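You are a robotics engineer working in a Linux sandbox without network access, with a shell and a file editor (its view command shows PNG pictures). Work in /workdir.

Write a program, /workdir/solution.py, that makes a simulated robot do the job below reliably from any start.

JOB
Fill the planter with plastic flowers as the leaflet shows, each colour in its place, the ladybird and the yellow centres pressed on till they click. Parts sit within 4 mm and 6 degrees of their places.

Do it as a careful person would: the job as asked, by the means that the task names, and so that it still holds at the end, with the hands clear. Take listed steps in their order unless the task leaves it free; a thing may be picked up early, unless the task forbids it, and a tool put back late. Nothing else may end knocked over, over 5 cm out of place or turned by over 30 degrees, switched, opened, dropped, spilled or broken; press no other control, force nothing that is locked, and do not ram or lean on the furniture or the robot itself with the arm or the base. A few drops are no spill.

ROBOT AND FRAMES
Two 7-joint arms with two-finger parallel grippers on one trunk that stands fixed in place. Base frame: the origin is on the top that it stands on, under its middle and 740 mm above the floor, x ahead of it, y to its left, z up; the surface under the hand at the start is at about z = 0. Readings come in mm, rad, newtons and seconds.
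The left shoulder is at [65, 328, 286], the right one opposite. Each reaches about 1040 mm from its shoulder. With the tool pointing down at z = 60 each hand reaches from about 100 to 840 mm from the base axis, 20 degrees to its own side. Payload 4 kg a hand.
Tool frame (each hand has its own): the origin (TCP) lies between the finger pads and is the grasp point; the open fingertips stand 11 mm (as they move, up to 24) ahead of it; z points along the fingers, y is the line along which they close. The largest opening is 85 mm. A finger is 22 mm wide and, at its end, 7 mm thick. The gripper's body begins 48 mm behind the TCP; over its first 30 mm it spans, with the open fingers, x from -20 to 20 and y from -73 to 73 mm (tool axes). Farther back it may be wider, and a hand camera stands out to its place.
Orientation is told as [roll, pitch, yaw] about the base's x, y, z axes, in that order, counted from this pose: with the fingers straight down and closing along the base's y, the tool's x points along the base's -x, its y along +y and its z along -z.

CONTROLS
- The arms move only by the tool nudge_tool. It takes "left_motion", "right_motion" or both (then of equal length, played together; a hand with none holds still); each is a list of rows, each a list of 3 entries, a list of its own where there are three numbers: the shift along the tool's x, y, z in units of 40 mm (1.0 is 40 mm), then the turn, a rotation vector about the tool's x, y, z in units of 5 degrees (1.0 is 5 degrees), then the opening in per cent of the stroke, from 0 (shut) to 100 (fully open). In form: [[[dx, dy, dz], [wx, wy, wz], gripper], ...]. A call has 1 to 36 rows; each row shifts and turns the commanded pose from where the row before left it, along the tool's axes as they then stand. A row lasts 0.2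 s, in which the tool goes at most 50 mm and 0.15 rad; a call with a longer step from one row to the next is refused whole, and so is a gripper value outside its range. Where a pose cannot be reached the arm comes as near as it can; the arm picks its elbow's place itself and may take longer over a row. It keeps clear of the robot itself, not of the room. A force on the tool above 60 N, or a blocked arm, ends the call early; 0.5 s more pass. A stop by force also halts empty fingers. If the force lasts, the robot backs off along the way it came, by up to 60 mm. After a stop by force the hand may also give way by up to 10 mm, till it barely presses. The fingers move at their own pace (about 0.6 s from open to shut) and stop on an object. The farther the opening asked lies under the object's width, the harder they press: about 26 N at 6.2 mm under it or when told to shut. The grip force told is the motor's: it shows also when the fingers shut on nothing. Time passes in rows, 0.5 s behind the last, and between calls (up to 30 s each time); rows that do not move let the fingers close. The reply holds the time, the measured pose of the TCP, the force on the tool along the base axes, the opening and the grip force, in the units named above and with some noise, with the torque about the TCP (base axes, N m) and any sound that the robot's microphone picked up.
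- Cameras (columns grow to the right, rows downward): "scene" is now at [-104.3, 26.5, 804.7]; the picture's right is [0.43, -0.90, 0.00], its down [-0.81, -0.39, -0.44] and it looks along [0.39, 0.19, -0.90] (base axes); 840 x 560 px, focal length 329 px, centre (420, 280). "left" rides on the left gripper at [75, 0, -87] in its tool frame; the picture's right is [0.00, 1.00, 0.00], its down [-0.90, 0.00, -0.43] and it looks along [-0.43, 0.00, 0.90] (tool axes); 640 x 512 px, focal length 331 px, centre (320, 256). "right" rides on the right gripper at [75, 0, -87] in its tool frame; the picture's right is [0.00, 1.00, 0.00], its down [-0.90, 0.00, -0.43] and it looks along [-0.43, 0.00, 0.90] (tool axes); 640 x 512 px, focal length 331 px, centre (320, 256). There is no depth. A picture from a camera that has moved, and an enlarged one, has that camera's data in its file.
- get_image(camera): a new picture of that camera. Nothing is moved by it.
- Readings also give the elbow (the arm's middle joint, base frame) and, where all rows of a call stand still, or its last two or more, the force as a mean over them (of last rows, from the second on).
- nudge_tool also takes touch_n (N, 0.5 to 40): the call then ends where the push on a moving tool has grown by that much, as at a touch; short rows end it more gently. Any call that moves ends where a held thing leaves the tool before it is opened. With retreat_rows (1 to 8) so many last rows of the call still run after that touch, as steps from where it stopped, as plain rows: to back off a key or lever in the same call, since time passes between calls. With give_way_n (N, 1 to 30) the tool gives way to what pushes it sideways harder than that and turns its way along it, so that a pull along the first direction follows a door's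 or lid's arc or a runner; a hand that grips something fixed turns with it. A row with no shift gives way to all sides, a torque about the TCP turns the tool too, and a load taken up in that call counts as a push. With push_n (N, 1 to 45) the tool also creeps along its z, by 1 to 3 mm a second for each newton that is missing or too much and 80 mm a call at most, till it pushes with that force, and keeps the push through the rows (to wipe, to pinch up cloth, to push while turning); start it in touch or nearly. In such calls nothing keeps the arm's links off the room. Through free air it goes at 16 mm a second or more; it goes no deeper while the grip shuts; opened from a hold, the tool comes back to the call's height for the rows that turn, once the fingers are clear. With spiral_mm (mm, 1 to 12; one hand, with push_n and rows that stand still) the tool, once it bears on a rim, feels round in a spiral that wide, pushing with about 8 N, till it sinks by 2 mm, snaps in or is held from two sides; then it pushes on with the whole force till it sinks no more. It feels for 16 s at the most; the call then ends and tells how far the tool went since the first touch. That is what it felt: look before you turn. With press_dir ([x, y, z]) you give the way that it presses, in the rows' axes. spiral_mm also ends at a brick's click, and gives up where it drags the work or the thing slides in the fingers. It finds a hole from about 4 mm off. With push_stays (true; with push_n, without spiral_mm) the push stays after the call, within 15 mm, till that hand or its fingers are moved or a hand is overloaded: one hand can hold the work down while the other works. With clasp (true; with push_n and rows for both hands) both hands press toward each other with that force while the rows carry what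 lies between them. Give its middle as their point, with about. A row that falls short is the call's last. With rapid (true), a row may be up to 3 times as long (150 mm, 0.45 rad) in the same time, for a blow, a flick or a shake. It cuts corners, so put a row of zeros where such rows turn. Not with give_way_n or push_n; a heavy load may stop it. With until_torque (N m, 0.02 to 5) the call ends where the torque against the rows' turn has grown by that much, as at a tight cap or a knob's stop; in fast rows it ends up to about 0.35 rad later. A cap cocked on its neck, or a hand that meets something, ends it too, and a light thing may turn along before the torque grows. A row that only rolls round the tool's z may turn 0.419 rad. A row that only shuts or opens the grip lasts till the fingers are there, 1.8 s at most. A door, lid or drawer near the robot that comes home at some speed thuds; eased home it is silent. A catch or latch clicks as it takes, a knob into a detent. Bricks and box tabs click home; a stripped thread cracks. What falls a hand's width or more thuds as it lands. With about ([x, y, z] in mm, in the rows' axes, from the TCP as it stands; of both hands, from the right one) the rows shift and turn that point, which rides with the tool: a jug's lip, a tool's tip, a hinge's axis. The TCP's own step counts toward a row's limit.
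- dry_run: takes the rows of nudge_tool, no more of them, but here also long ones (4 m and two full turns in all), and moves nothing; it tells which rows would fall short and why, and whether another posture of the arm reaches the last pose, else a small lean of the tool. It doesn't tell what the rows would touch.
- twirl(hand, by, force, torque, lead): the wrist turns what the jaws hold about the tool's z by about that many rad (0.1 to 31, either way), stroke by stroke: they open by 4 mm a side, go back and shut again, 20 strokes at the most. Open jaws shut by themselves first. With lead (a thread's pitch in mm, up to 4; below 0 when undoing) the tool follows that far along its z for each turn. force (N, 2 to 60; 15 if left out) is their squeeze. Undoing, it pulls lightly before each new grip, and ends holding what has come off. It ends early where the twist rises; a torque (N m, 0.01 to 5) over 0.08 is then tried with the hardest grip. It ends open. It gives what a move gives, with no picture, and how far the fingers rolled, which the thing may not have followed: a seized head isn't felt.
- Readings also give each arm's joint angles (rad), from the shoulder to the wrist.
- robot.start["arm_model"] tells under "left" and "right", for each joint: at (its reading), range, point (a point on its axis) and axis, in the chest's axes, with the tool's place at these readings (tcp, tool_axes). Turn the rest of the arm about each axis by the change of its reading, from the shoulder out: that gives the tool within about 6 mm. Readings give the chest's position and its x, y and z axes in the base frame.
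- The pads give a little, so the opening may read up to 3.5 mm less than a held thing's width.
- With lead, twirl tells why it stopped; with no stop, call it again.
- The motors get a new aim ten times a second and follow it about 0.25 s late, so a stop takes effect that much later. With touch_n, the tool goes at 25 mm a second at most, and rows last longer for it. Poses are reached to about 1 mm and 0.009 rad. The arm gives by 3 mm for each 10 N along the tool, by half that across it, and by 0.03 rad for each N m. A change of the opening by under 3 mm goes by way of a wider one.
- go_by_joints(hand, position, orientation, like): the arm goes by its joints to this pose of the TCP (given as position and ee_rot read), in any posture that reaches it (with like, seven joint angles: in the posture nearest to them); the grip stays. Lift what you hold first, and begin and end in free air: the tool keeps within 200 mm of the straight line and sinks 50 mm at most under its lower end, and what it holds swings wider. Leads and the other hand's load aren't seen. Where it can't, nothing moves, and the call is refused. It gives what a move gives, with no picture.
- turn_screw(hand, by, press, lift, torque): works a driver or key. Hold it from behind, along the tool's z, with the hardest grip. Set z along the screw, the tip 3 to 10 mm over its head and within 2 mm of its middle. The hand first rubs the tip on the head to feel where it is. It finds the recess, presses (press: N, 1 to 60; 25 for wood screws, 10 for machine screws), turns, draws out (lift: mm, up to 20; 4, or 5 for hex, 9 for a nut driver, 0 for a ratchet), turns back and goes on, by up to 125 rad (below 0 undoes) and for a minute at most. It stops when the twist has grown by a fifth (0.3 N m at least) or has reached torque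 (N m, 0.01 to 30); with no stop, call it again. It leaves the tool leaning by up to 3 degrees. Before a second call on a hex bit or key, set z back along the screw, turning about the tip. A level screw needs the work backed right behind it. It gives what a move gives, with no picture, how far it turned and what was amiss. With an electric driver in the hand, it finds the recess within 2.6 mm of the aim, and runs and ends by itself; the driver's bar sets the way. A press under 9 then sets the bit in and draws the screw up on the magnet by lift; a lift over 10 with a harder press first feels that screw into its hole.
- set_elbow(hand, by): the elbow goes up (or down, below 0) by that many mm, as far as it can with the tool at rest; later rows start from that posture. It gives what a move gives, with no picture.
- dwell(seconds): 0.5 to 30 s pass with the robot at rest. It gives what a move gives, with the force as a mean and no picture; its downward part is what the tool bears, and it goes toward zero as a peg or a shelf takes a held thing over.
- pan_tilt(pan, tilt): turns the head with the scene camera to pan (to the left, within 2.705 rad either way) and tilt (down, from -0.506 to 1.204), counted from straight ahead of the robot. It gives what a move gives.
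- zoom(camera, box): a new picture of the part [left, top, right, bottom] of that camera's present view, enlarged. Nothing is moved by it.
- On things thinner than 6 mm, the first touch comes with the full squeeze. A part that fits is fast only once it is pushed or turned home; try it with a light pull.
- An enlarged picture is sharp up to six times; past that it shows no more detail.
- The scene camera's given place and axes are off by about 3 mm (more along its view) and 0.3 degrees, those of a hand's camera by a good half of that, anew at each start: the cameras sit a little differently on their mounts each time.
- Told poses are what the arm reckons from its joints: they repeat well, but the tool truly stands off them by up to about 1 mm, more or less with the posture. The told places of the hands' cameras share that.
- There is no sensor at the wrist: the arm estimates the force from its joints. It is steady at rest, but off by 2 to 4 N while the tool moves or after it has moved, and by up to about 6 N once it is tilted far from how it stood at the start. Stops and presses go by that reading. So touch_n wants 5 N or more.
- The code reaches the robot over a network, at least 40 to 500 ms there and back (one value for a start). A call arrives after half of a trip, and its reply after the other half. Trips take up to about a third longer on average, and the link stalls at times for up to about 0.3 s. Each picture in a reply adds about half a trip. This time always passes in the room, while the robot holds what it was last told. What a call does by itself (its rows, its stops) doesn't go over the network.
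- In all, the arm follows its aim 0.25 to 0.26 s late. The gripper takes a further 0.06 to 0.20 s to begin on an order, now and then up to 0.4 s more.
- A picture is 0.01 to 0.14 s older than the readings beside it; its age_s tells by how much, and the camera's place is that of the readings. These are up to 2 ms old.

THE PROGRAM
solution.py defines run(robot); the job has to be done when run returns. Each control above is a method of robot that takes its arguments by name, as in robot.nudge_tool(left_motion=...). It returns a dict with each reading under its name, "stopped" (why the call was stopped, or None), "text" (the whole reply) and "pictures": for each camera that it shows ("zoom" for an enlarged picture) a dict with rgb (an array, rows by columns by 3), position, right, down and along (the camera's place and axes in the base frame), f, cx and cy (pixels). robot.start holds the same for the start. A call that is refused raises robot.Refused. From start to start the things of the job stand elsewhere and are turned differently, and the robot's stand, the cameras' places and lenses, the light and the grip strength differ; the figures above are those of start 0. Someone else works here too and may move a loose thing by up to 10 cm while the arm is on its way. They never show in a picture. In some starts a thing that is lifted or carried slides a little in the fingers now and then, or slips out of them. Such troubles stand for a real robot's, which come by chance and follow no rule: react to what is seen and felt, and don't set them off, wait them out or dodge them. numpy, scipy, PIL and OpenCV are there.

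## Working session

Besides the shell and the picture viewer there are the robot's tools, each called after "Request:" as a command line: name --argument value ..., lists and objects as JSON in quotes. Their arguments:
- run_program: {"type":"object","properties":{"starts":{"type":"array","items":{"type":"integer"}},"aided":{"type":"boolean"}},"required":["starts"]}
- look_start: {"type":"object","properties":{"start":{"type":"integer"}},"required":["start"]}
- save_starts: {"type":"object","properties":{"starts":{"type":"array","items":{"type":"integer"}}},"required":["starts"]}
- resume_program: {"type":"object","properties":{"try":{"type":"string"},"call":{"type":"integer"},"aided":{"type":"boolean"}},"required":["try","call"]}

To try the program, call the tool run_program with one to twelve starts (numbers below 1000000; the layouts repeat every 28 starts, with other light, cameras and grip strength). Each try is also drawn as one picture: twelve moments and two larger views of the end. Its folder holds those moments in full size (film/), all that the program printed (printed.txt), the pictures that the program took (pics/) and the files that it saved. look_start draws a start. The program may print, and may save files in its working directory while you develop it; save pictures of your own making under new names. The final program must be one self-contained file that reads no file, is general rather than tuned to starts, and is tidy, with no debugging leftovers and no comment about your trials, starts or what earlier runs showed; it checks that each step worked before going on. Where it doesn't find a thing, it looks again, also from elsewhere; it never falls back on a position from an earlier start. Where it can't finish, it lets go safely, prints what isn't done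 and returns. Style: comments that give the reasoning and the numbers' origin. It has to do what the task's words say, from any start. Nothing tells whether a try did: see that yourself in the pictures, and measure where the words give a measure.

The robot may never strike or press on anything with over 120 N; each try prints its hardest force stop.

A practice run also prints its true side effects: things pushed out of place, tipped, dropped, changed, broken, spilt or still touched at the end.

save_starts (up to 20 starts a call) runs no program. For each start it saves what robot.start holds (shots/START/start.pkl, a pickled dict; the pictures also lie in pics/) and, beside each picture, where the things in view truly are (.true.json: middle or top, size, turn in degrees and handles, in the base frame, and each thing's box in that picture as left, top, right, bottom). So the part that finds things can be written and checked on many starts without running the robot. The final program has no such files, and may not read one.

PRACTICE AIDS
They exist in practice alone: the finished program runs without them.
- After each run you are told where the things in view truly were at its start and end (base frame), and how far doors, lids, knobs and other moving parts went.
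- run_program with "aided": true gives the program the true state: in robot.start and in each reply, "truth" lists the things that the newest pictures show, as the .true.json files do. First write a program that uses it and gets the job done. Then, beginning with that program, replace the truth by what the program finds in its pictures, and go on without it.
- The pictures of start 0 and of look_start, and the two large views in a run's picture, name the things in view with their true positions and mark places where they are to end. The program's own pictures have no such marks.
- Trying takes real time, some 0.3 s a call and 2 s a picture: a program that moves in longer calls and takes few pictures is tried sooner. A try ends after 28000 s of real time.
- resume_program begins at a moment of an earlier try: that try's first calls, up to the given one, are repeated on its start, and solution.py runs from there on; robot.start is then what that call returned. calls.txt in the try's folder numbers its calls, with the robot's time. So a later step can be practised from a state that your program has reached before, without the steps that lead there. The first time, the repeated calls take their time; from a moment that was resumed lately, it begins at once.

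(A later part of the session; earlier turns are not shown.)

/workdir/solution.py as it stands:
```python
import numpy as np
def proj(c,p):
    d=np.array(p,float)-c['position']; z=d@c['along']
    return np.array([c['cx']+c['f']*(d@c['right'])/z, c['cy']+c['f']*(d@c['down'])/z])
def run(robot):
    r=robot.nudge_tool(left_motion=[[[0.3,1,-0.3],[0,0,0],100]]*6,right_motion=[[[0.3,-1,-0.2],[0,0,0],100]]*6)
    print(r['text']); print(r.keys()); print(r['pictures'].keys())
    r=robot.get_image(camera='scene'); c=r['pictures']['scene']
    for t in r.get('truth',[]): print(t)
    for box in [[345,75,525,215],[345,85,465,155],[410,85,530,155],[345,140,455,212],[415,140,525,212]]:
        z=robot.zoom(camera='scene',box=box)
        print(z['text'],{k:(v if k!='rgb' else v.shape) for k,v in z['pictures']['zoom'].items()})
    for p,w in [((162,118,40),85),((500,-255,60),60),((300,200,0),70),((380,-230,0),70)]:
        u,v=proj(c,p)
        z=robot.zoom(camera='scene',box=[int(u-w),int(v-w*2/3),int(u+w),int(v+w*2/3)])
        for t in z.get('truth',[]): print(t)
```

```bash
cd /workdir; cat > sheet.py <<'E'
import sys
from PIL import Image, ImageDraw
out=sys.argv[1]; cols=int(sys.argv[2]); sc=float(sys.argv[3]); fs=sys.argv[4:]
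ims=[Image.open(f).convert('RGB') for f in fs]
ims=[i.resize((int(i.width*sc),int(i.height*sc)),Image.LANCZOS) for i in ims]
w=max(i.width for i in ims);h=max(i.height for i in ims)
W=Image.new('RGB',(w*cols,h*((len(ims)+cols-1)//cols)))
for k,i in enumerate(ims):
    ImageDraw.Draw(i).text((3,3),fs[k].split('/')[-1],fill=(255,0,255))
    W.paste(i,((k%cols)*w,(k//cols)*h))
W.save(out)
E
python3 sheet.py pics/a1.png 2 1 runs/004_start3/pics/00[4-7]_zoom.png;python3 sheet.py pics/a2.png 2 1 runs/004_start3/pics/00[89]_zoom.png runs/004_start3/pics/01[01]_zoom.png
```

```text
(no output)
```

View /workdir/pics/a1.png

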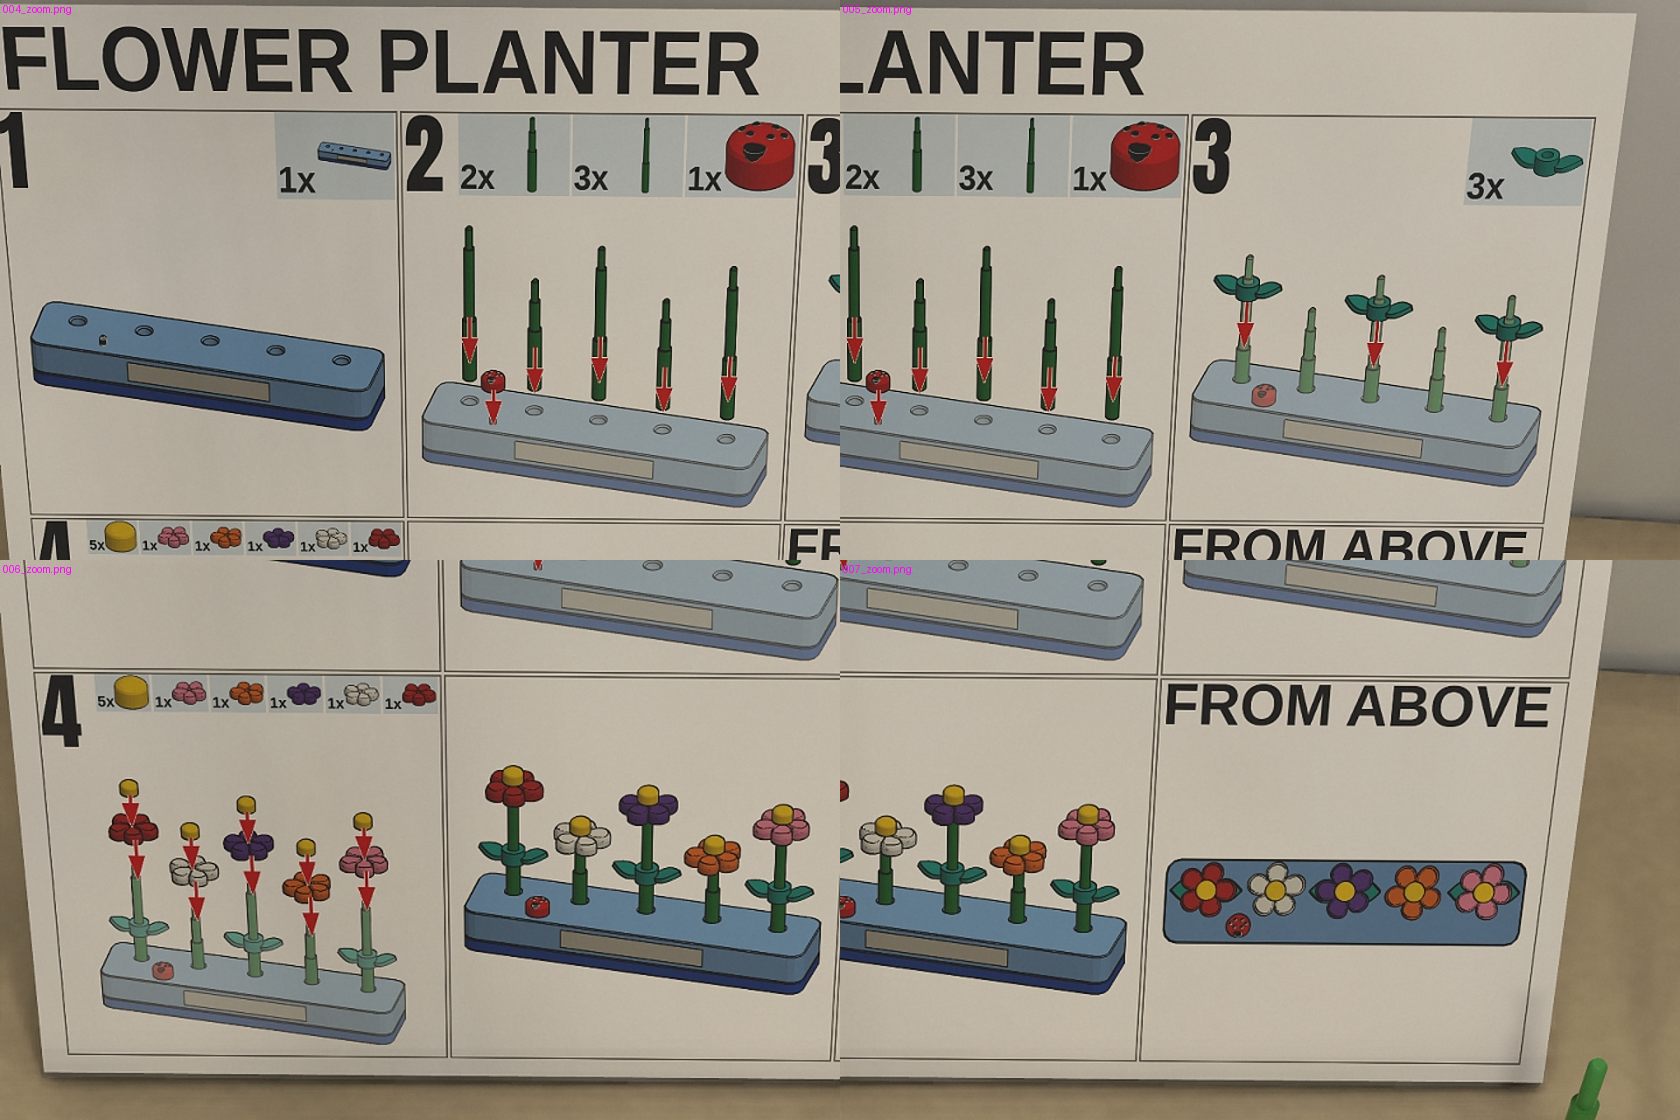

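View /workdir/pics/a2.png

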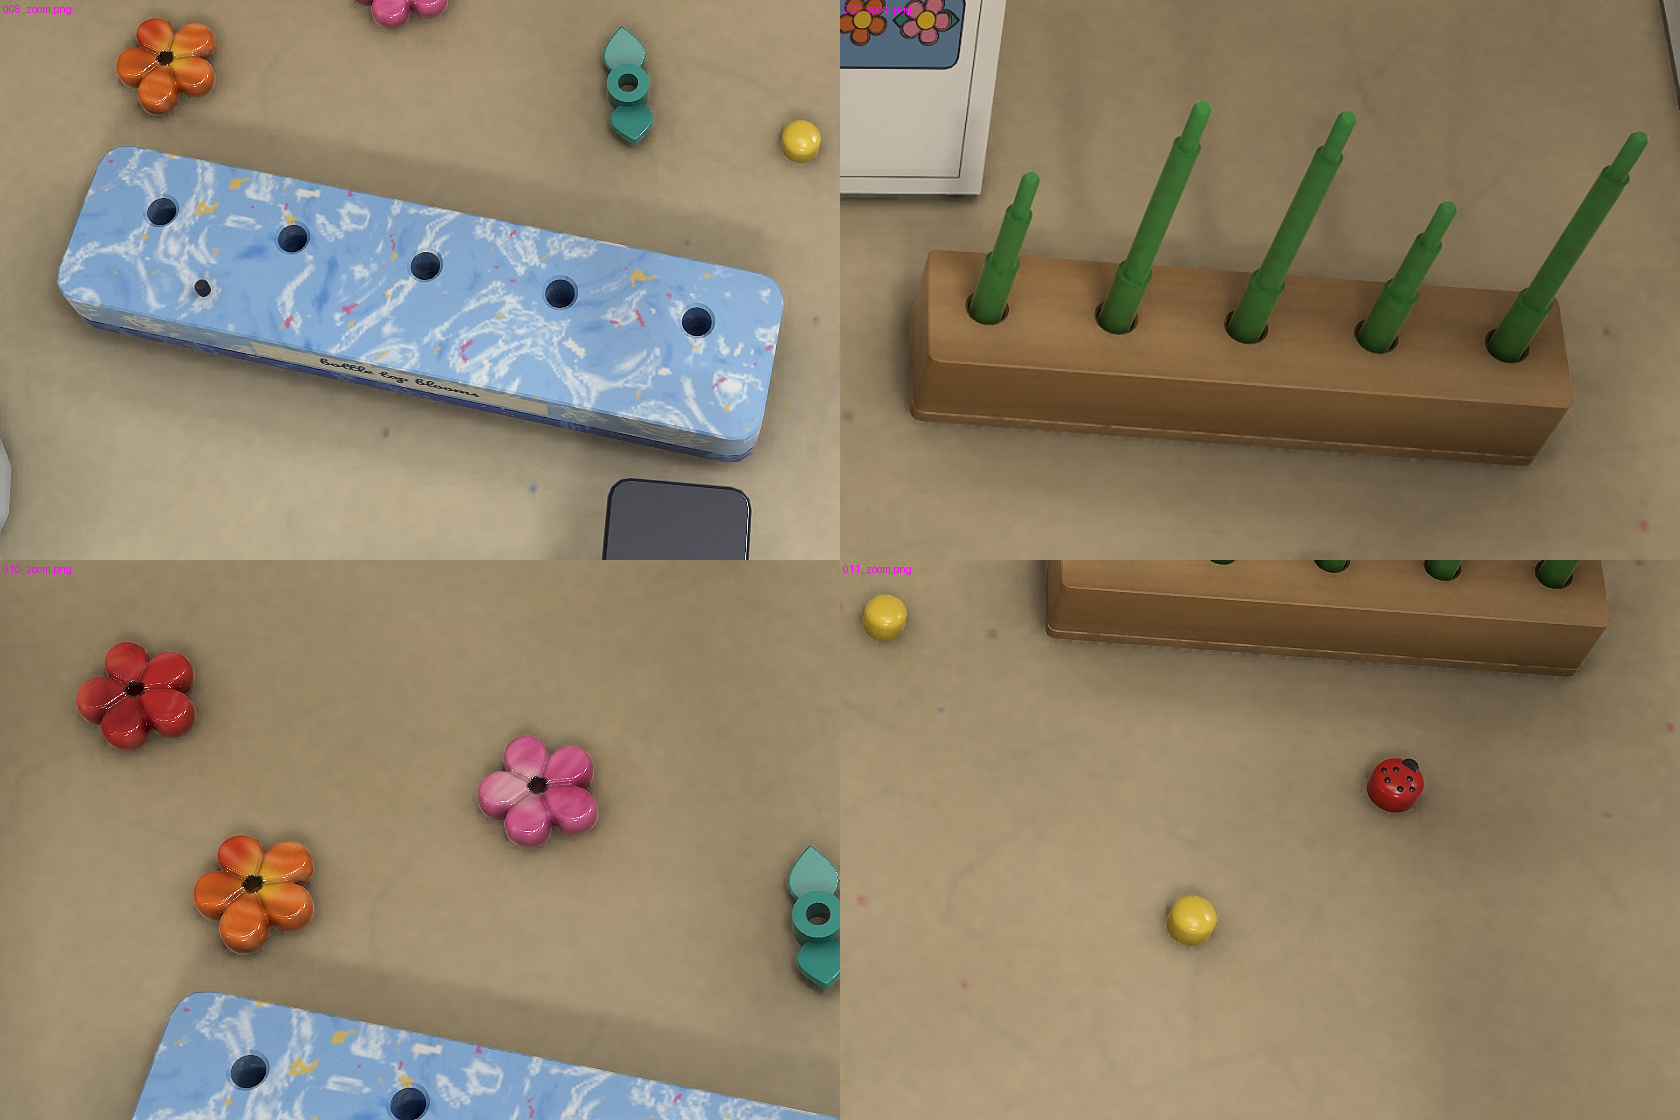

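```bash
cd /workdir; mkdir -p dev; cat > dev/base.py <<'E'
import numpy as np, cv2, pickle, math
from scipy.spatial.transform import Rotation as Rot
R0=np.diag([-1.,1,-1])
def Rof(rpy): return Rot.from_euler('xyz',rpy).as_matrix()@R0
def down(yaw): return Rof([0,0,yaw])
def proj(c,p):
    d=np.array(p,float)-c['position']; z=d@c['along']
    return np.stack([c['cx']+c['f']*(d@c['right'])/z, c['cy']+c['f']*(d@c['down'])/z],-1)
class H:
    def __init__(s,robot,n):
        s.robot=robot;s.n=n;s.r=robot.start;s.g=100; s.log=[]
        s.f=330.6
    @property
    def p(s): return np.array(s.r[s.n+'_position'])
    @property
    def R(s): return Rof(s.r[s.n+'_ee_rot'])
    def show(s,tag=''):
        r=s.r;n=s.n
        print(tag,n[0],'t',r['time'],r[n+'_position'],r[n+'_ee_rot'],'F',r[n+'_ft_force'],'w',r[n+'_grip_width'],r[n+'_finger_force'],'q',np.round(r[n+'_joint angles'],2).tolist(),r['stopped'],[l for l in r['text'].split('\n') if l.split(':')[0] not in r])
    def rows(s,rows,**k):
        s.r=s.robot.nudge_tool(**{s.n+'_motion':rows},**k); return s.r
    def go(s,p,R=None,g=None,step=40,**k):
        if g is not None: s.g=g
        R=s.R if R is None else R
        d=np.array(p,float)-s.p; w=Rot.from_matrix(s.R.T@R).as_rotvec()
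        n=int(max(1,math.ceil(np.linalg.norm(d)/step),math.ceil(np.linalg.norm(w)/0.14)))
        rows=[];Rc=s.R
        for i in range(n):
            rows.append([(Rc.T@d/n/40).tolist(),(np.degrees(w)/n/5).tolist(),s.g]); Rc=Rc@Rot.from_rotvec(w/n).as_matrix()
        for i in range(0,n,36): s.rows(rows[i:i+36],**k)
        s.show('go err %s'%np.round(s.p-p,1).tolist())
    def grip(s,g):
        s.g=g; s.rows([[[0,0,0],[0,0,0],g]]); s.show('grip')
    def pic(s,tag=''):
        r=s.robot.get_image(camera=s.n); c=r['pictures'][s.n]; s.f=c['f']; s.c=c
        s.log.append(dict(tag=tag,c=c,p=s.p,R=s.R,w=s.r[s.n+'_grip_width'],truth=r.get('truth'))); return c
    def zoom(s,P,half,tag=''):
        q=s.R.T@(np.array(P,float)-s.p)-[75,0,-87]; z=q@[-.4305,0,.9026]
        u=320+s.f*q[1]/z; v=256+s.f*(q@[-.9026,0,-.4305])/z; h=max(43,s.f*half/z); w=h*1.25
        u=np.clip(u,w,640-w); v=np.clip(v,h,512-h)
        r=s.robot.zoom(camera=s.n,box=[int(u-w),int(v-h),int(u+w),int(v+h)]); c=r['pictures']['zoom']
        s.log.append(dict(tag=tag,c=c,p=s.p,R=s.R,w=s.r[s.n+'_grip_width'],truth=r.get('truth'))); return c
E
cat dev/base.py - > solution.py <<'E'
def run(robot):
    L=H(robot,'left');R=H(robot,'right')
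    L.f=robot.start['pictures']['left']['f'];R.f=robot.start['pictures']['right']['f']
    print(L.f,R.f)
    R.go([330,-330,330],down(0.5))
    # planter at 250,10 yaw -90
    L.go([300,200,250],down(0))
    for g in (100,50,22,0):
        L.grip(g); L.pic('fing')
        L.zoom(L.p+L.R@[0,0,10],18+g*0.3,'fing')
    L.grip(100)
    for (p,yaw) in [((258,100,150),0),((258,100,90),0),((258,100,90),-1.57),((258,100,90),-3.1),((258,100,150),-3.1),((258,10,250),-3.1),((258,10,250),-1.57)]:
        L.go(p,down(yaw)); L.go(p,down(yaw)); L.pic('pl'); L.zoom([250,100 if p[2]<200 else 10,40],45 if p[2]<200 else 160,'pl')
    L.go([334,202,200],down(-1.57))
    for p in [(334,202),(227,357)]:
        L.go([p[0],p[1],70],down(-1.57)); L.zoom([p[0],p[1],6],36,'part')
    L.go([300,350,300],down(-1.57))
    R.go([390,-290,230],down(0.12)); R.pic('rack')
    R.go([390,-290,185],down(0.12)); R.pic('rack'); R.zoom([390,-290,140],20,'rack'); R.zoom([390,-290,80],50,'rack')
    R.go([250,-255,200],down(1.57))
    R.go([250,-255,70],down(1.57)); R.zoom([250,-255,6],20,'part')
    pickle.dump(L.log+R.log,open('log.pkl','wb'))
E
```

```text
(no output)
```

Request:
run_program --starts '[2]' --aided true

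```text
start 2: the program crashed; ended at 37 s after 39 calls; force stops 0; side effects: none; picture: runs/005_start2/film.png
truly, at the start (base frame, mm): marbled planter middle [250.0, 10.0, 24.0], turned -90.0 degrees; tall stem middle [390.0, -290.0, 78.0], turned -83.0 degrees; flower head middle [418.0, 195.0, 6.0], turned -175.0 degrees; leaf collar middle [373.0, -93.0, 7.0], turned 104.0 degrees; short stem middle [402.0, -381.0, 58.0], turned -83.0 degrees; flower head middle [141.0, 21.0, 6.0], turned 166.0 degrees; tall stem middle [396.0, -336.0, 78.0], turned -83.0 degrees; flower head middle [334.0, 202.0, 6.0], turned -103.0 degrees; leaf collar middle [393.0, 122.0, 7.0], turned 22.0 degrees; short stem middle [384.0, -245.0, 58.0], turned -83.0 degrees; flower head middle [175.0, 265.0, 6.0], turned -153.0 degrees; tall stem middle [408.0, -427.0, 78.0], turned -83.0 degrees; flower head middle [404.0, 393.0, 6.0], turned 117.0 degrees; leaf collar middle [227.0, 357.0, 7.0], turned 172.0 degrees; flower centre middle [216.0, -181.0, 7.0], turned 34.0 degrees; flower centre middle [250.0, -255.0, 7.0], turned -118.0 degrees
truly, at the end (base frame, mm): marbled planter middle [250.0, 10.0, 24.0], turned -90.0 degrees; tall stem middle [390.0, -290.0, 78.0], turned -83.0 degrees; flower head middle [418.0, 195.0, 6.0], turned -175.0 degrees; leaf collar middle [373.0, -93.0, 7.0], turned 104.0 degrees; short stem middle [402.0, -381.0, 58.0], turned -83.0 degrees; flower head middle [141.0, 21.0, 6.0], turned 166.0 degrees; tall stem middle [396.0, -336.0, 78.0], turned -83.0 degrees; flower head middle [334.0, 202.0, 6.0], turned -103.0 degrees; leaf collar middle [393.0, 122.0, 7.0], turned 22.0 degrees; short stem middle [384.0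, -245.0, 58.0], turned -83.0 degrees; flower head middle [175.0, 265.0, 6.0], turned -153.0 degrees; tall stem middle [408.0, -427.0, 78.0], turned -83.0 degrees; leaf collar middle [227.0, 357.0, 7.0], turned 172.0 degrees; flower centre middle [216.0, -181.0, 7.0], turned 34.0 degrees; flower centre middle [250.0, -255.0, 7.0], turned -118.0 degrees; flower centre middle [347.0, -173.0, 7.0], turned 101.0 degrees
1] l t 19.6 [258.0, 99.9, 89.9] [0.002, 0.002, 0.0] F [-1.1, 1.8, -0.4] w 85.3 0.1 q [0.18, 0.57, -0.92, 2.25, 0.76, 0.67, 1.49] None []
go err [-0.2, 0.2, -0.1] l t 20.6 [257.8, 100.2, 89.9] [-0.009, 0.0, 0.0] F [-0.2, 2.1, 0.0] w 85.3 0.1 q [0.18, 0.56, -0.92, 2.26, 0.76, 0.66, 1.49] None []
go err [0.3, -0.4, 0.0] l t 24.6 [258.3, 99.6, 90.0] [0.0, 0.0, -1.576] F [0.3, 1.5, -0.5] w 85.3 0.1 q [0.01, 0.82, -1.3, 2.24, 1.04, 0.95, 2.74] None []
go err [0.4, 0.4, -0.1] l t 25.6 [258.4, 100.4, 89.9] [0.0, 0.0, -1.566] F [0.5, 1.3, -1.5] w 85.3 0.0 q [0.01, 0.82, -1.29, 2.25, 1.04, 0.95, 2.74] None []
go err [-1.8, 0.2, -0.8] l t 29.1 [256.2, 100.2, 89.2] [0.002, 0.004, -2.395] F [-0.1, 2.8, -0.6] w 85.3 0.1 q [0.18, 1.67, -2.11, 2.26, 1.29, 2.05, 3.06] None []
go err [-1.9, 0.1, -0.7] l t 30.0 [256.1, 100.1, 89.3] [0.002, 0.005, -2.403] F [0.1, 1.6, -1.9] w 85.3 0.1 q [0.18, 1.67, -2.11, 2.26, 1.29, 2.05, 3.06] None []
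go err [-3.8, 0.9, -59.2] l t 31.9 [254.2, 100.9, 90.8] [0.003, 0.005, -2.412] F [-0.7, 0.2, -2.9] w 85.3 0.1 q [0.19, 1.66, -2.11, 2.26, 1.28, 2.05, 3.06] None []
go err [-4.3, 1.2, -58.7] l t 32.9 [253.7, 101.2, 91.3] [0.007, 0.009, -2.419] F [0.6, 2.0, -2.1] w 85.3 0.0 q [0.19, 1.66, -2.11, 2.26, 1.28, 2.05, 3.06] None []
go err [-5.1, 89.0, -155.5] l t 34.7 [252.9, 99.0, 94.5] [0.007, 0.009, -2.426] F [-0.3, 0.2, -1.3] w 85.3 0.0 q [0.2, 1.65, -2.11, 2.26, 1.28, 2.04, 3.06] None []
go err [-6.5, 88.3, -153.3] l t 35.7 [251.5, 98.3, 96.7] [0.012, 0.016, -2.435] F [0.3, 0.4, -1.5] w 85.3 0.0 q [0.21, 1.64, -2.11, 2.26, 1.27, 2.04, 3.06] None []
Traceback (most recent call last):
  File "solution.py", line 55, in run
    L.go(p,down(yaw)); L.go(p,down(yaw)); L.pic('pl'); L.zoom([250,100 if p[2]<200 else 10,40],45 if p[2]<200 else 160,'pl')
                                                       ~~~~~~^^^^^^^^^^^^^^^^^^^^^^^^^^^^^^^^^^^^^^^^^^^^^^^^^^^^^^^^^^^^^^^
  File "solution.py", line 41, in zoom
    r=s.robot.zoom(camera=s.n,box=[int(u-w),int(v-h),int(u+w),int(v+h)]); c=r['pictures']['zoom']
Refused: -65 is not a number from 0 to 640
```

```bash
cd /workdir; head -12 runs/005_start2/printed.txt; ls runs/005_start2/pics | grep png | tr '\n' ' '; python3 sheet.py pics/a1.png 4 0.75 $(ls runs/005_start2/pics/0[0-2]*png | grep -v 000_ | head -12)
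```

```text
330.6 330.6
go err [0.3, -0.3, -0.4] r t 2.5 [330.3, -330.3, 329.6] [0.003, -0.007, 0.497] F [0.9, 1.1, 0.8] w 85.3 0.0 q [-1.44, 0.45, -1.94, 1.85, 0.42, 1.47, 3.06] None []
go err [-0.1, -0.2, -0.3] l t 4.7 [299.9, 199.8, 249.7] [0.002, -0.002, 0.002] F [1.1, 1.6, -0.2] w 85.3 0.0 q [-0.87, 0.29, -1.62, 2.04, 0.33, 1.13, 2.25] None []
grip l t 5.6 [300.3, 199.8, 249.8] [0.0, 0.0, 0.002] F [0.9, 0.5, -0.2] w 85.3 0.1 q [-0.87, 0.3, -1.61, 2.04, 0.33, 1.13, 2.25] None []
grip l t 7.9 [300.3, 199.8, 249.8] [0.0, 0.0, 0.0] F [0.6, 0.8, -0.6] w 42.0 0.1 q [-0.87, 0.3, -1.61, 2.04, 0.33, 1.13, 2.25] None []
grip l t 10.1 [300.3, 199.8, 249.8] [0.0, 0.0, 0.0] F [1.5, 1.0, -0.9] w 19.1 0.1 q [-0.87, 0.3, -1.61, 2.04, 0.33, 1.13, 2.25] None []
grip l t 12.3 [300.3, 199.8, 249.8] [0.0, 0.0, 0.0] F [0.9, 0.7, -1.1] w 0.0 18.5 q [-0.87, 0.3, -1.61, 2.04, 0.33, 1.13, 2.25] None []
grip l t 14.9 [300.3, 199.8, 249.7] [0.0, 0.0, 0.0] F [0.2, 0.7, -1.4] w 85.3 0.0 q [-0.87, 0.3, -1.61, 2.04, 0.33, 1.13, 2.25] None []
go err [-0.6, -0.1, 0.7] l t 16.5 [257.4, 99.9, 150.7] [0.005, 0.0, 0.002] F [0.5, 1.4, -1.8] w 85.3 0.0 q [0.02, 0.46, -1.11, 2.16, 0.56, 0.85, 1.66] None []
go err [0.1, -0.1, 0.2] l t 17.5 [258.1, 99.9, 150.2] [0.0, 0.0, 0.0] F [-0.1, 1.9, -0.8] w 85.3 0.1 q [0.01, 0.46, -1.12, 2.16, 0.56, 0.85, 1.66] None []
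go err [0.0, -0.1, -0.1] l t 19.6 [258.0, 99.9, 89.9] [0.002, 0.002, 0.0] F [-1.1, 1.8, -0.4] w 85.3 0.1 q [0.18, 0.57, -0.92, 2.25, 0.76, 0.67, 1.49] None []
go err [-0.2, 0.2, -0.1] l t 20.6 [257.8, 100.2, 89.9] [-0.009, 0.0, 0.0] F [-0.2, 2.1, 0.0] w 85.3 0.1 q [0.18, 0.56, -0.92, 2.26, 0.76, 0.66, 1.49] None []
000_left.png 000_right.png 000_scene.png 005_left.png 006_zoom.png 008_left.png 009_zoom.png 011_left.png 012_zoom.png 015_left.png 016_zoom.png 021_left.png 022_zoom.png 025_left.png 026_zoom.png 030_left.png 031_zoom.png 035_left.png 036_zoom.png 039_left.png 040_zoom.png 044_left.png 
```

View /workdir/pics/a1.png

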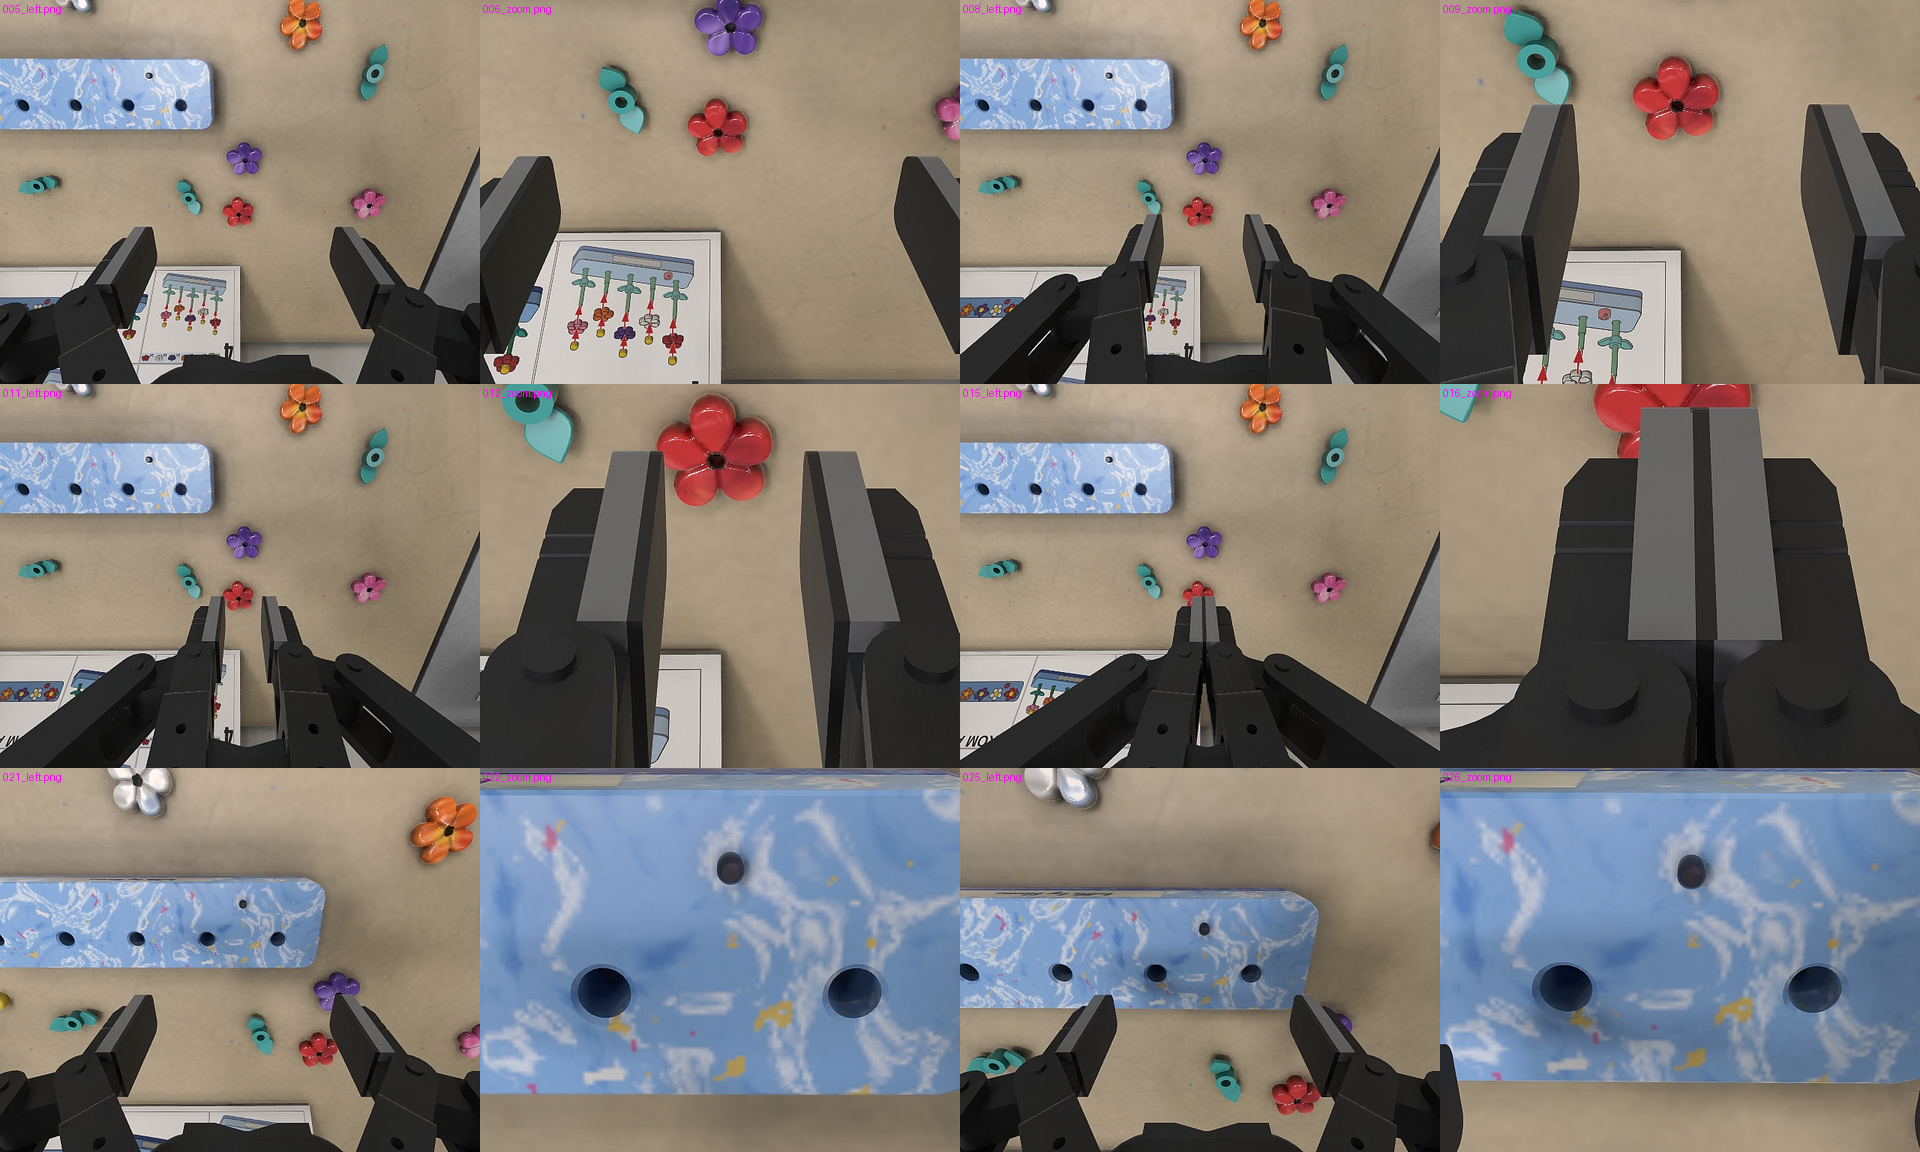

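```bash
cd /workdir; cat >> dev/base.py <<'E'
def wrap(a): return (a+np.pi)%(2*np.pi)-np.pi
class Kin:
    def __init__(s,start,n):
        m=start['arm_model'][n]; C=np.array(start['chest axes']).T; o=np.array(start['chest position'])
        s.at=np.array(m['at']); s.pt=np.array(m['point'])@C.T+o; s.ax=np.array(m['axis'])@C.T; s.ax/=np.linalg.norm(s.ax,axis=1)[:,None]
        s.tcp=C@m['tcp']+o; s.R=C@np.array(m['tool_axes']).T; s.rng=np.array(m['range']); s.base=s.pt[0,:2]; s.sg=np.sign(s.ax[0,2])
    def fk(s,q):
        R=np.eye(3);t=np.zeros(3);P=[];A=[]
        for i in range(7):
            P.append(R@s.pt[i]+t);A.append(R@s.ax[i])
            Q=cv2.Rodrigues(s.ax[i]*(q[i]-s.at[i]))[0]
            t=t+R@(s.pt[i]-Q@s.pt[i]);R=R@Q
        return R@s.tcp+t,R@s.R,np.array(P),np.array(A)
    def ik(s,p,R):
        p=np.array(p,float); w=p-R[:,2]*309.5; d=w[:2]-s.base; az=np.arctan2(d[1],d[0]); r=np.hypot(*d); h=w[2]-286; D=np.hypot(r,h)
        a,b=420.8,314.3
        if not abs(a-b)<D<a+b: return None
        q4=np.arccos((D*D-a*a-b*b)/(2*a*b)); q2=np.arctan2(r,h)-np.arctan2(b*np.sin(q4),a+b*np.cos(q4))
        psi=wrap(np.arctan2(R[1,0],R[0,0])-az)
        q=np.array([s.sg*az,q2,0,q4,0,np.pi-q2-q4,s.sg*psi]); fr=[0,1,3,4,5,6]
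        for i in range(30):
            P,Q,pt,ax=s.fk(q); e=np.r_[p-P,300*Rot.from_matrix(R@Q.T).as_rotvec()]
            if np.linalg.norm(e)<.05: return q
            J=np.r_[np.cross(ax,P-pt).T,300*ax.T][:,fr]
            q[fr]+=np.clip(np.linalg.solve(J.T@J+25*np.eye(6),J.T@e),-.4,.4)
def jgo(s,p,R):
    if not hasattr(s,'k'): s.k=Kin(s.robot.start,s.n)
    q=s.k.ik(p,R)
    s.r=s.robot.go_by_joints(hand=s.n,position=[float(x) for x in p],orientation=Rot.from_matrix(R@R0).as_euler('xyz').tolist(),like=q.tolist())
    s.show('jgo err %s dq %.2f'%(np.round(s.p-p,1).tolist(),np.abs(q-s.r[s.n+'_joint angles']).max()))
H.jgo=jgo
E
python3 - <<'E'
exec(open('/workdir/dev/base.py').read())
for s in range(0,28,3):
    st=pickle.load(open(f'/workdir/shots/{s}/start.pkl','rb'))
    print([st['pictures'][c]['f'] for c in st['pictures']],end=' ')
    for n in ('left','right'):
        k=Kin(st,n); print(k.base.round(1), k.ik([300,0,100],down(np.pi)).round(3),end=' ')
    print()
E
cat dev/base.py - > solution.py <<'E'
def run(robot):
    L=H(robot,'left');R=H(robot,'right')
    R.jgo([60,-700,400],down(1.57))
    L.jgo([60,700,400],down(-1.57))
    robot.pan_tilt(pan=0,tilt=1.1); robot.get_image(camera='scene')
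    for pan in (2.6,1.3,-1.3,-2.6):
        robot.pan_tilt(pan=pan,tilt=0.5); robot.get_image(camera='scene')
    robot.pan_tilt(pan=0,tilt=1.1)
    L.jgo([258,100,350],down(2))
    for (p,yaw) in [((258,100,150),0),((258,100,90),0),((258,100,90),1.57),((258,100,90),3.14),((258,100,90),4.71),((258,100,150),3.14),((258,10,200),3.14),((258,10,200),0)]:
        L.jgo(p,down(yaw)); L.zoom([250,100 if p[2]<200 else 10,40],45 if p[2]<200 else 130,'pl')
    L.jgo([334,202,200],down(1.57))
    for p in [(334,202),(227,357)]:
        L.jgo([p[0],p[1]+75,70],down(1.57)); L.zoom([p[0],p[1],6],36,'top')
        L.go([p[0],p[1],40],down(1.57)); L.zoom([p[0],p[1],6],36,'part')
        L.go([p[0],p[1]-70,40],down(1.57)); L.zoom([p[0],p[1],6],36,'part')
    L.jgo([300,350,400],down(3))
    L.jgo([60,700,400],down(-1.57))
    R.jgo([390,-290,300],down(1.57))
    R.jgo([390,-290,185],down(1.57)); R.pic('rack'); R.zoom([390,-290,140],20,'rack'); R.zoom([390,-290,80],50,'rack')
    R.jgo([390,-290,185],down(3.26)); R.pic('rack'); R.zoom([390,-290,140],20,'rack'); R.zoom([390,-290,80],50,'rack')
    R.jgo([250,-255,200],down(3.14))
    R.jgo([250,-255,40],down(3.14)); R.zoom([250,-255,6],20,'part')
    R.go([175,-255,40],down(3.14)); R.zoom([250,-255,6],20,'top')
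    # small steps
    for d in (0.2,0.2,0.2,-0.3,-0.3,1,-1,0,0):
        R.rows([[[d/40,0,0],[0,0,0],100]]); R.show(str(d))
    R.go([230,-330,50],down(3.14))
    for g in (100,60,22,0):
        R.grip(g); R.go([230,-330,5],down(3.14),step=2,touch_n=6); R.go([230,-330,40],down(3.14))
    pickle.dump(L.log+R.log,open('log.pkl','wb'))
E
```

```text
[329.0, 330.6, 330.6] [ 59.9 329.8] [ 0.939  0.516  0.     1.934  0.     0.691 -0.938] [  60.1 -330.2] [ 0.939  0.516  0.     1.934  0.     0.691 -0.939] 
[377.7, 330.6, 330.6] [ 59.8 330. ] [ 0.939  0.517  0.     1.934 -0.     0.691 -0.938] [  60. -330.] [ 0.938  0.516  0.     1.934 -0.     0.691 -0.938] 
[334.3, 330.6, 330.6] [ 59.9 330.1] [ 0.939  0.516  0.     1.934  0.     0.692 -0.939] [  60.1 -329.9] [ 0.939  0.516  0.     1.935 -0.     0.691 -0.939] 
[374.8, 330.6, 330.6] [ 59.8 330. ] [ 0.939  0.517  0.     1.934 -0.     0.691 -0.938] [  60. -330.] [ 0.938  0.516  0.     1.934 -0.     0.691 -0.939] 
[325.1, 330.6, 330.6] [ 59.9 329.9] [ 0.939  0.516  0.     1.935 -0.     0.691 -0.938] [  60.1 -330.1] [ 0.939  0.516  0.     1.934 -0.     0.691 -0.939] 
[383.3, 330.6, 330.6] [ 59.8 330. ] [ 0.939  0.517  0.     1.934 -0.     0.691 -0.938] [  60. -330.] [ 0.938  0.516  0.     1.935 -0.     0.69  -0.938] 
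[355.7, 330.6, 330.6] [ 59.7 329.9] [ 0.939  0.516  0.     1.934  0.     0.691 -0.938] [  59.9 -330.1] [ 0.939  0.516  0.     1.934  0.     0.692 -0.939] 
[356.0, 330.6, 330.6] [ 59.9 330. ] [ 0.939  0.516  0.     1.934 -0.     0.691 -0.938] [  60.1 -330. ] [ 0.938  0.516  0.     1.935  0.     0.691 -0.939] 
[325.3, 330.6, 330.6] [ 60.2 330.1] [ 0.939  0.516  0.     1.935 -0.     0.69  -0.939] [  60.2 -329.9] [ 0.939  0.516  0.     1.935  0.     0.69  -0.939] 
[317.3, 330.6, 330.6] [ 60.  329.9] [ 0.939  0.516  0.     1.935  0.     0.691 -0.939] [  60.  -330.1] [ 0.939  0.516  0.     1.935 -0.     0.691 -0.939] 
```

Request:
run_program --starts '[2]' --aided true

```text
start 2: the program crashed; ended at 96 s after 38 calls; force stops 0; side effects: fl planter is still touched; picture: runs/006_start2/film.png
truly, at the start (base frame, mm): marbled planter middle [250.0, 10.0, 24.0], turned -90.0 degrees; tall stem middle [390.0, -290.0, 78.0], turned -83.0 degrees; flower head middle [418.0, 195.0, 6.0], turned -175.0 degrees; leaf collar middle [373.0, -93.0, 7.0], turned 104.0 degrees; short stem middle [402.0, -381.0, 58.0], turned -83.0 degrees; flower head middle [141.0, 21.0, 6.0], turned 166.0 degrees; tall stem middle [396.0, -336.0, 78.0], turned -83.0 degrees; flower head middle [334.0, 202.0, 6.0], turned -103.0 degrees; leaf collar middle [393.0, 122.0, 7.0], turned 22.0 degrees; short stem middle [384.0, -245.0, 58.0], turned -83.0 degrees; flower head middle [175.0, 265.0, 6.0], turned -153.0 degrees; tall stem middle [408.0, -427.0, 78.0], turned -83.0 degrees; flower head middle [404.0, 393.0, 6.0], turned 117.0 degrees; leaf collar middle [227.0, 357.0, 7.0], turned 172.0 degrees; flower centre middle [216.0, -181.0, 7.0], turned 34.0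 degrees; flower centre middle [250.0, -255.0, 7.0], turned -118.0 degrees
truly, at the end (base frame, mm): marbled planter middle [245.0, -28.0, 24.0], turned -91.0 degrees; tall stem middle [390.0, -290.0, 78.0], turned -83.0 degrees; flower head middle [418.0, 195.0, 6.0], turned -175.0 degrees; leaf collar middle [373.0, -93.0, 7.0], turned 104.0 degrees; short stem middle [402.0, -381.0, 58.0], turned -83.0 degrees; flower head middle [141.0, 21.0, 6.0], turned 166.0 degrees; tall stem middle [396.0, -336.0, 78.0], turned -83.0 degrees; flower head middle [334.0, 202.0, 6.0], turned -103.0 degrees; leaf collar middle [393.0, 122.0, 7.0], turned 22.0 degrees; short stem middle [384.0, -245.0, 58.0], turned -83.0 degrees; flower head middle [175.0, 265.0, 6.0], turned -153.0 degrees; tall stem middle [408.0, -427.0, 78.0], turned -83.0 degrees; flower head middle [404.0, 393.0, 6.0], turned 117.0 degrees; leaf collar middle [227.0, 357.0, 7.0], turned 172.0 degrees; flower centre middle [214.0, -191.0, 7.0], turned 36.0 degrees; flower centre middle [250.0, -255.0, 7.0], turned -118.0 degrees
0.01, 0.49, 0.7] None []
jgo err [-0.3, 0.2, -0.5] dq 0.02 l t 60.7 [257.7, 100.2, 89.5] [0.003, 0.0, 3.14] F [0.2, 0.2, -0.6] w 85.3 0.1 q [0.86, 0.38, 0.01, 2.28, -0.02, 0.48, -0.83] None []
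jgo err [0.0, 0.3, -0.5] dq 0.01 l t 66.6 [258.0, 100.3, 89.5] [0.0, -0.003, -1.57] F [-0.4, 2.2, -0.1] w 85.3 0.0 q [0.86, 0.38, 0.0, 2.28, -0.01, 0.48, -2.42] None []
jgo err [0.2, -0.3, -0.3] dq 0.02 l t 72.5 [258.2, 99.7, 149.7] [0.002, -0.004, -3.14] F [0.7, 0.0, -1.9] w 85.3 0.1 q [0.83, 0.23, -0.02, 2.19, 0.0, 0.72, -0.86] None []
jgo err [-0.1, 0.0, 0.0] dq 0.01 l t 74.6 [257.9, 10.0, 200.0] [0.002, -0.004, -3.14] F [-1.8, 2.8, -2.5] w 85.3 0.1 q [1.0, 0.29, -0.01, 1.89, 0.0, 0.96, -1.01] None []
jgo err [-0.1, -0.1, -0.1] dq 0.07 l t 85.0 [257.9, 9.9, 199.9] [-0.002, -0.002, 0.002] F [1.2, 2.7, -0.8] w 85.3 0.0 q [0.96, 0.29, -0.07, 1.9, 0.03, 0.96, 2.1] None []
jgo err [0.4, 0.6, 0.1] dq 0.06 l t 89.3 [334.4, 202.6, 200.1] [0.002, 0.002, 1.571] F [0.4, -1.0, -1.6] w 85.3 0.2 q [0.48, 0.13, 0.06, 2.1, -0.01, 0.91, 1.16] None []
jgo err [-0.1, 0.2, -0.1] dq 0.01 l t 91.8 [333.9, 277.2, 69.9] [0.002, 0.002, 1.571] F [1.1, 2.6, -1.5] w 85.3 0.0 q [0.18, 0.4, 0.0, 2.37, -0.01, 0.37, 1.4] None []
go err [0.1, -0.2, -0.5] l t 93.5 [334.1, 201.8, 39.5] [0.003, -0.002, 1.569] F [0.3, 1.5, -0.7] w 85.3 0.0 q [0.45, 0.52, 0.02, 2.32, -0.04, 0.3, 1.18] None []
go err [-0.1, 0.4, 0.5] l t 95.2 [333.9, 132.4, 40.5] [-0.005, -0.004, 1.572] F [1.8, 3.1, -0.3] w 85.3 0.2 q [0.66, 0.56, 0.05, 2.21, -0.06, 0.37, 1.0] None []
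Traceback (most recent call last):
  File "solution.py", line 87, in run
    L.jgo([p[0],p[1]+75,70],down(1.57)); L.zoom([p[0],p[1],6],36,'top')
    ~~~~~^^^^^^^^^^^^^^^^^^^^^^^^^^^^^^
  File "solution.py", line 71, in jgo
    s.r=s.robot.go_by_joints(hand=s.n,position=[float(x) for x in p],orientation=Rot.from_matrix(R@R0).as_euler('xyz').tolist(),like=q.tolist())
        ~~~~~~~~~~~~~~~~~~~~^^^^^^^^^^^^^^^^^^^^^^^^^^^^^^^^^^^^^^^^^^^^^^^^^^^^^^^^^^^^^^^^^^^^^^^^^^^^^^^^^^^^^^^^^^^^^^^^^^^^^^^^^^^^^^^^^^^^
Refused: it found no way there; nothing moved
```

```bash
cd /workdir; ls runs/006_start2/pics | grep png | tr '\n' ' '; python3 sheet.py pics/a1.png 3 0.65 $(ls runs/006_start2/pics/*scene.png | grep -v 000_) runs/006_start2/film/05*; python3 sheet.py pics/a2.png 3 0.9 $(ls runs/006_start2/pics/*zoom.png | tail -3)
cat dev/base.py - > solution.py <<'E'
def run(robot):
    L=H(robot,'left');R=H(robot,'right')
    L.jgo([60,700,400],down(-1.57))
    R.jgo([390,-290,330],down(1.57))
    R.jgo([390,-290,185],down(1.57)); R.pic('rack'); R.zoom([390,-290,140],20,'rack'); R.zoom([390,-290,80],50,'rack')
    R.jgo([390,-290,185],down(3.26)); R.pic('rack'); R.zoom([390,-290,140],20,'rack'); R.zoom([390,-290,80],50,'rack')
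    R.jgo([350,-255,240],down(3.14))
    R.jgo([330,-255,200],down(3.14))
    R.jgo([347,-173,200],down(1.57))
    R.jgo([373,-93,70],down(1.57)); R.zoom([373,-93,6],36,'part');R.zoom([347,-173,6],20,'top')
    R.go([373,-18,70],down(1.57)); R.zoom([373,-93,6],36,'top')
    for d in (0.2,0.2,0.2,-0.3,-0.3,1,-1,0,0):
        R.rows([[[d/40,0,0],[0,0,0],100]]); R.show(str(d))
    R.go([390,0,50],down(1.57))
    for g in (100,60,22,0):
        R.grip(g); R.go([390,0,5],down(1.57),step=2,touch_n=6); R.go([390,0,40],down(1.57))
    R.grip(100)
    R.go([350,-20,330],down(1.57))
    L.jgo([380,380,400],down(3.14))
    R.jgo([350,-330,400],down(1.57)); R.jgo([60,-700,400],down(1.57))
    Rs=down(1.57)@Rot.from_rotvec([0,1.2,0]).as_matrix()
    print(Rs)
    Rs=down(-1.57)@Rot.from_rotvec([0,-0.9,0]).as_matrix()
    print(Rs)
    L.jgo([380,100,400],down(-1.7))
    L.jgo([380,-20,200],Rs)
    L.jgo([380,-20,75],Rs); L.pic('side')
    L.zoom([373,-93,7],20,'side');L.zoom([347,-173,7],20,'side');L.zoom([384,-245,75],50,'side');L.zoom([390,-290,95],70,'side');L.zoom([384,-245,100],20,'side')
    pickle.dump(L.log+R.log,open('log.pkl','wb'))
E
```

```text
000_left.png 000_right.png 000_scene.png 006_scene.png 008_scene.png 010_scene.png 012_scene.png 014_scene.png 020_zoom.png 022_zoom.png 025_zoom.png 028_zoom.png 031_zoom.png 034_zoom.png 036_zoom.png 039_zoom.png 043_zoom.png 045_zoom.png 047_zoom.png 
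```

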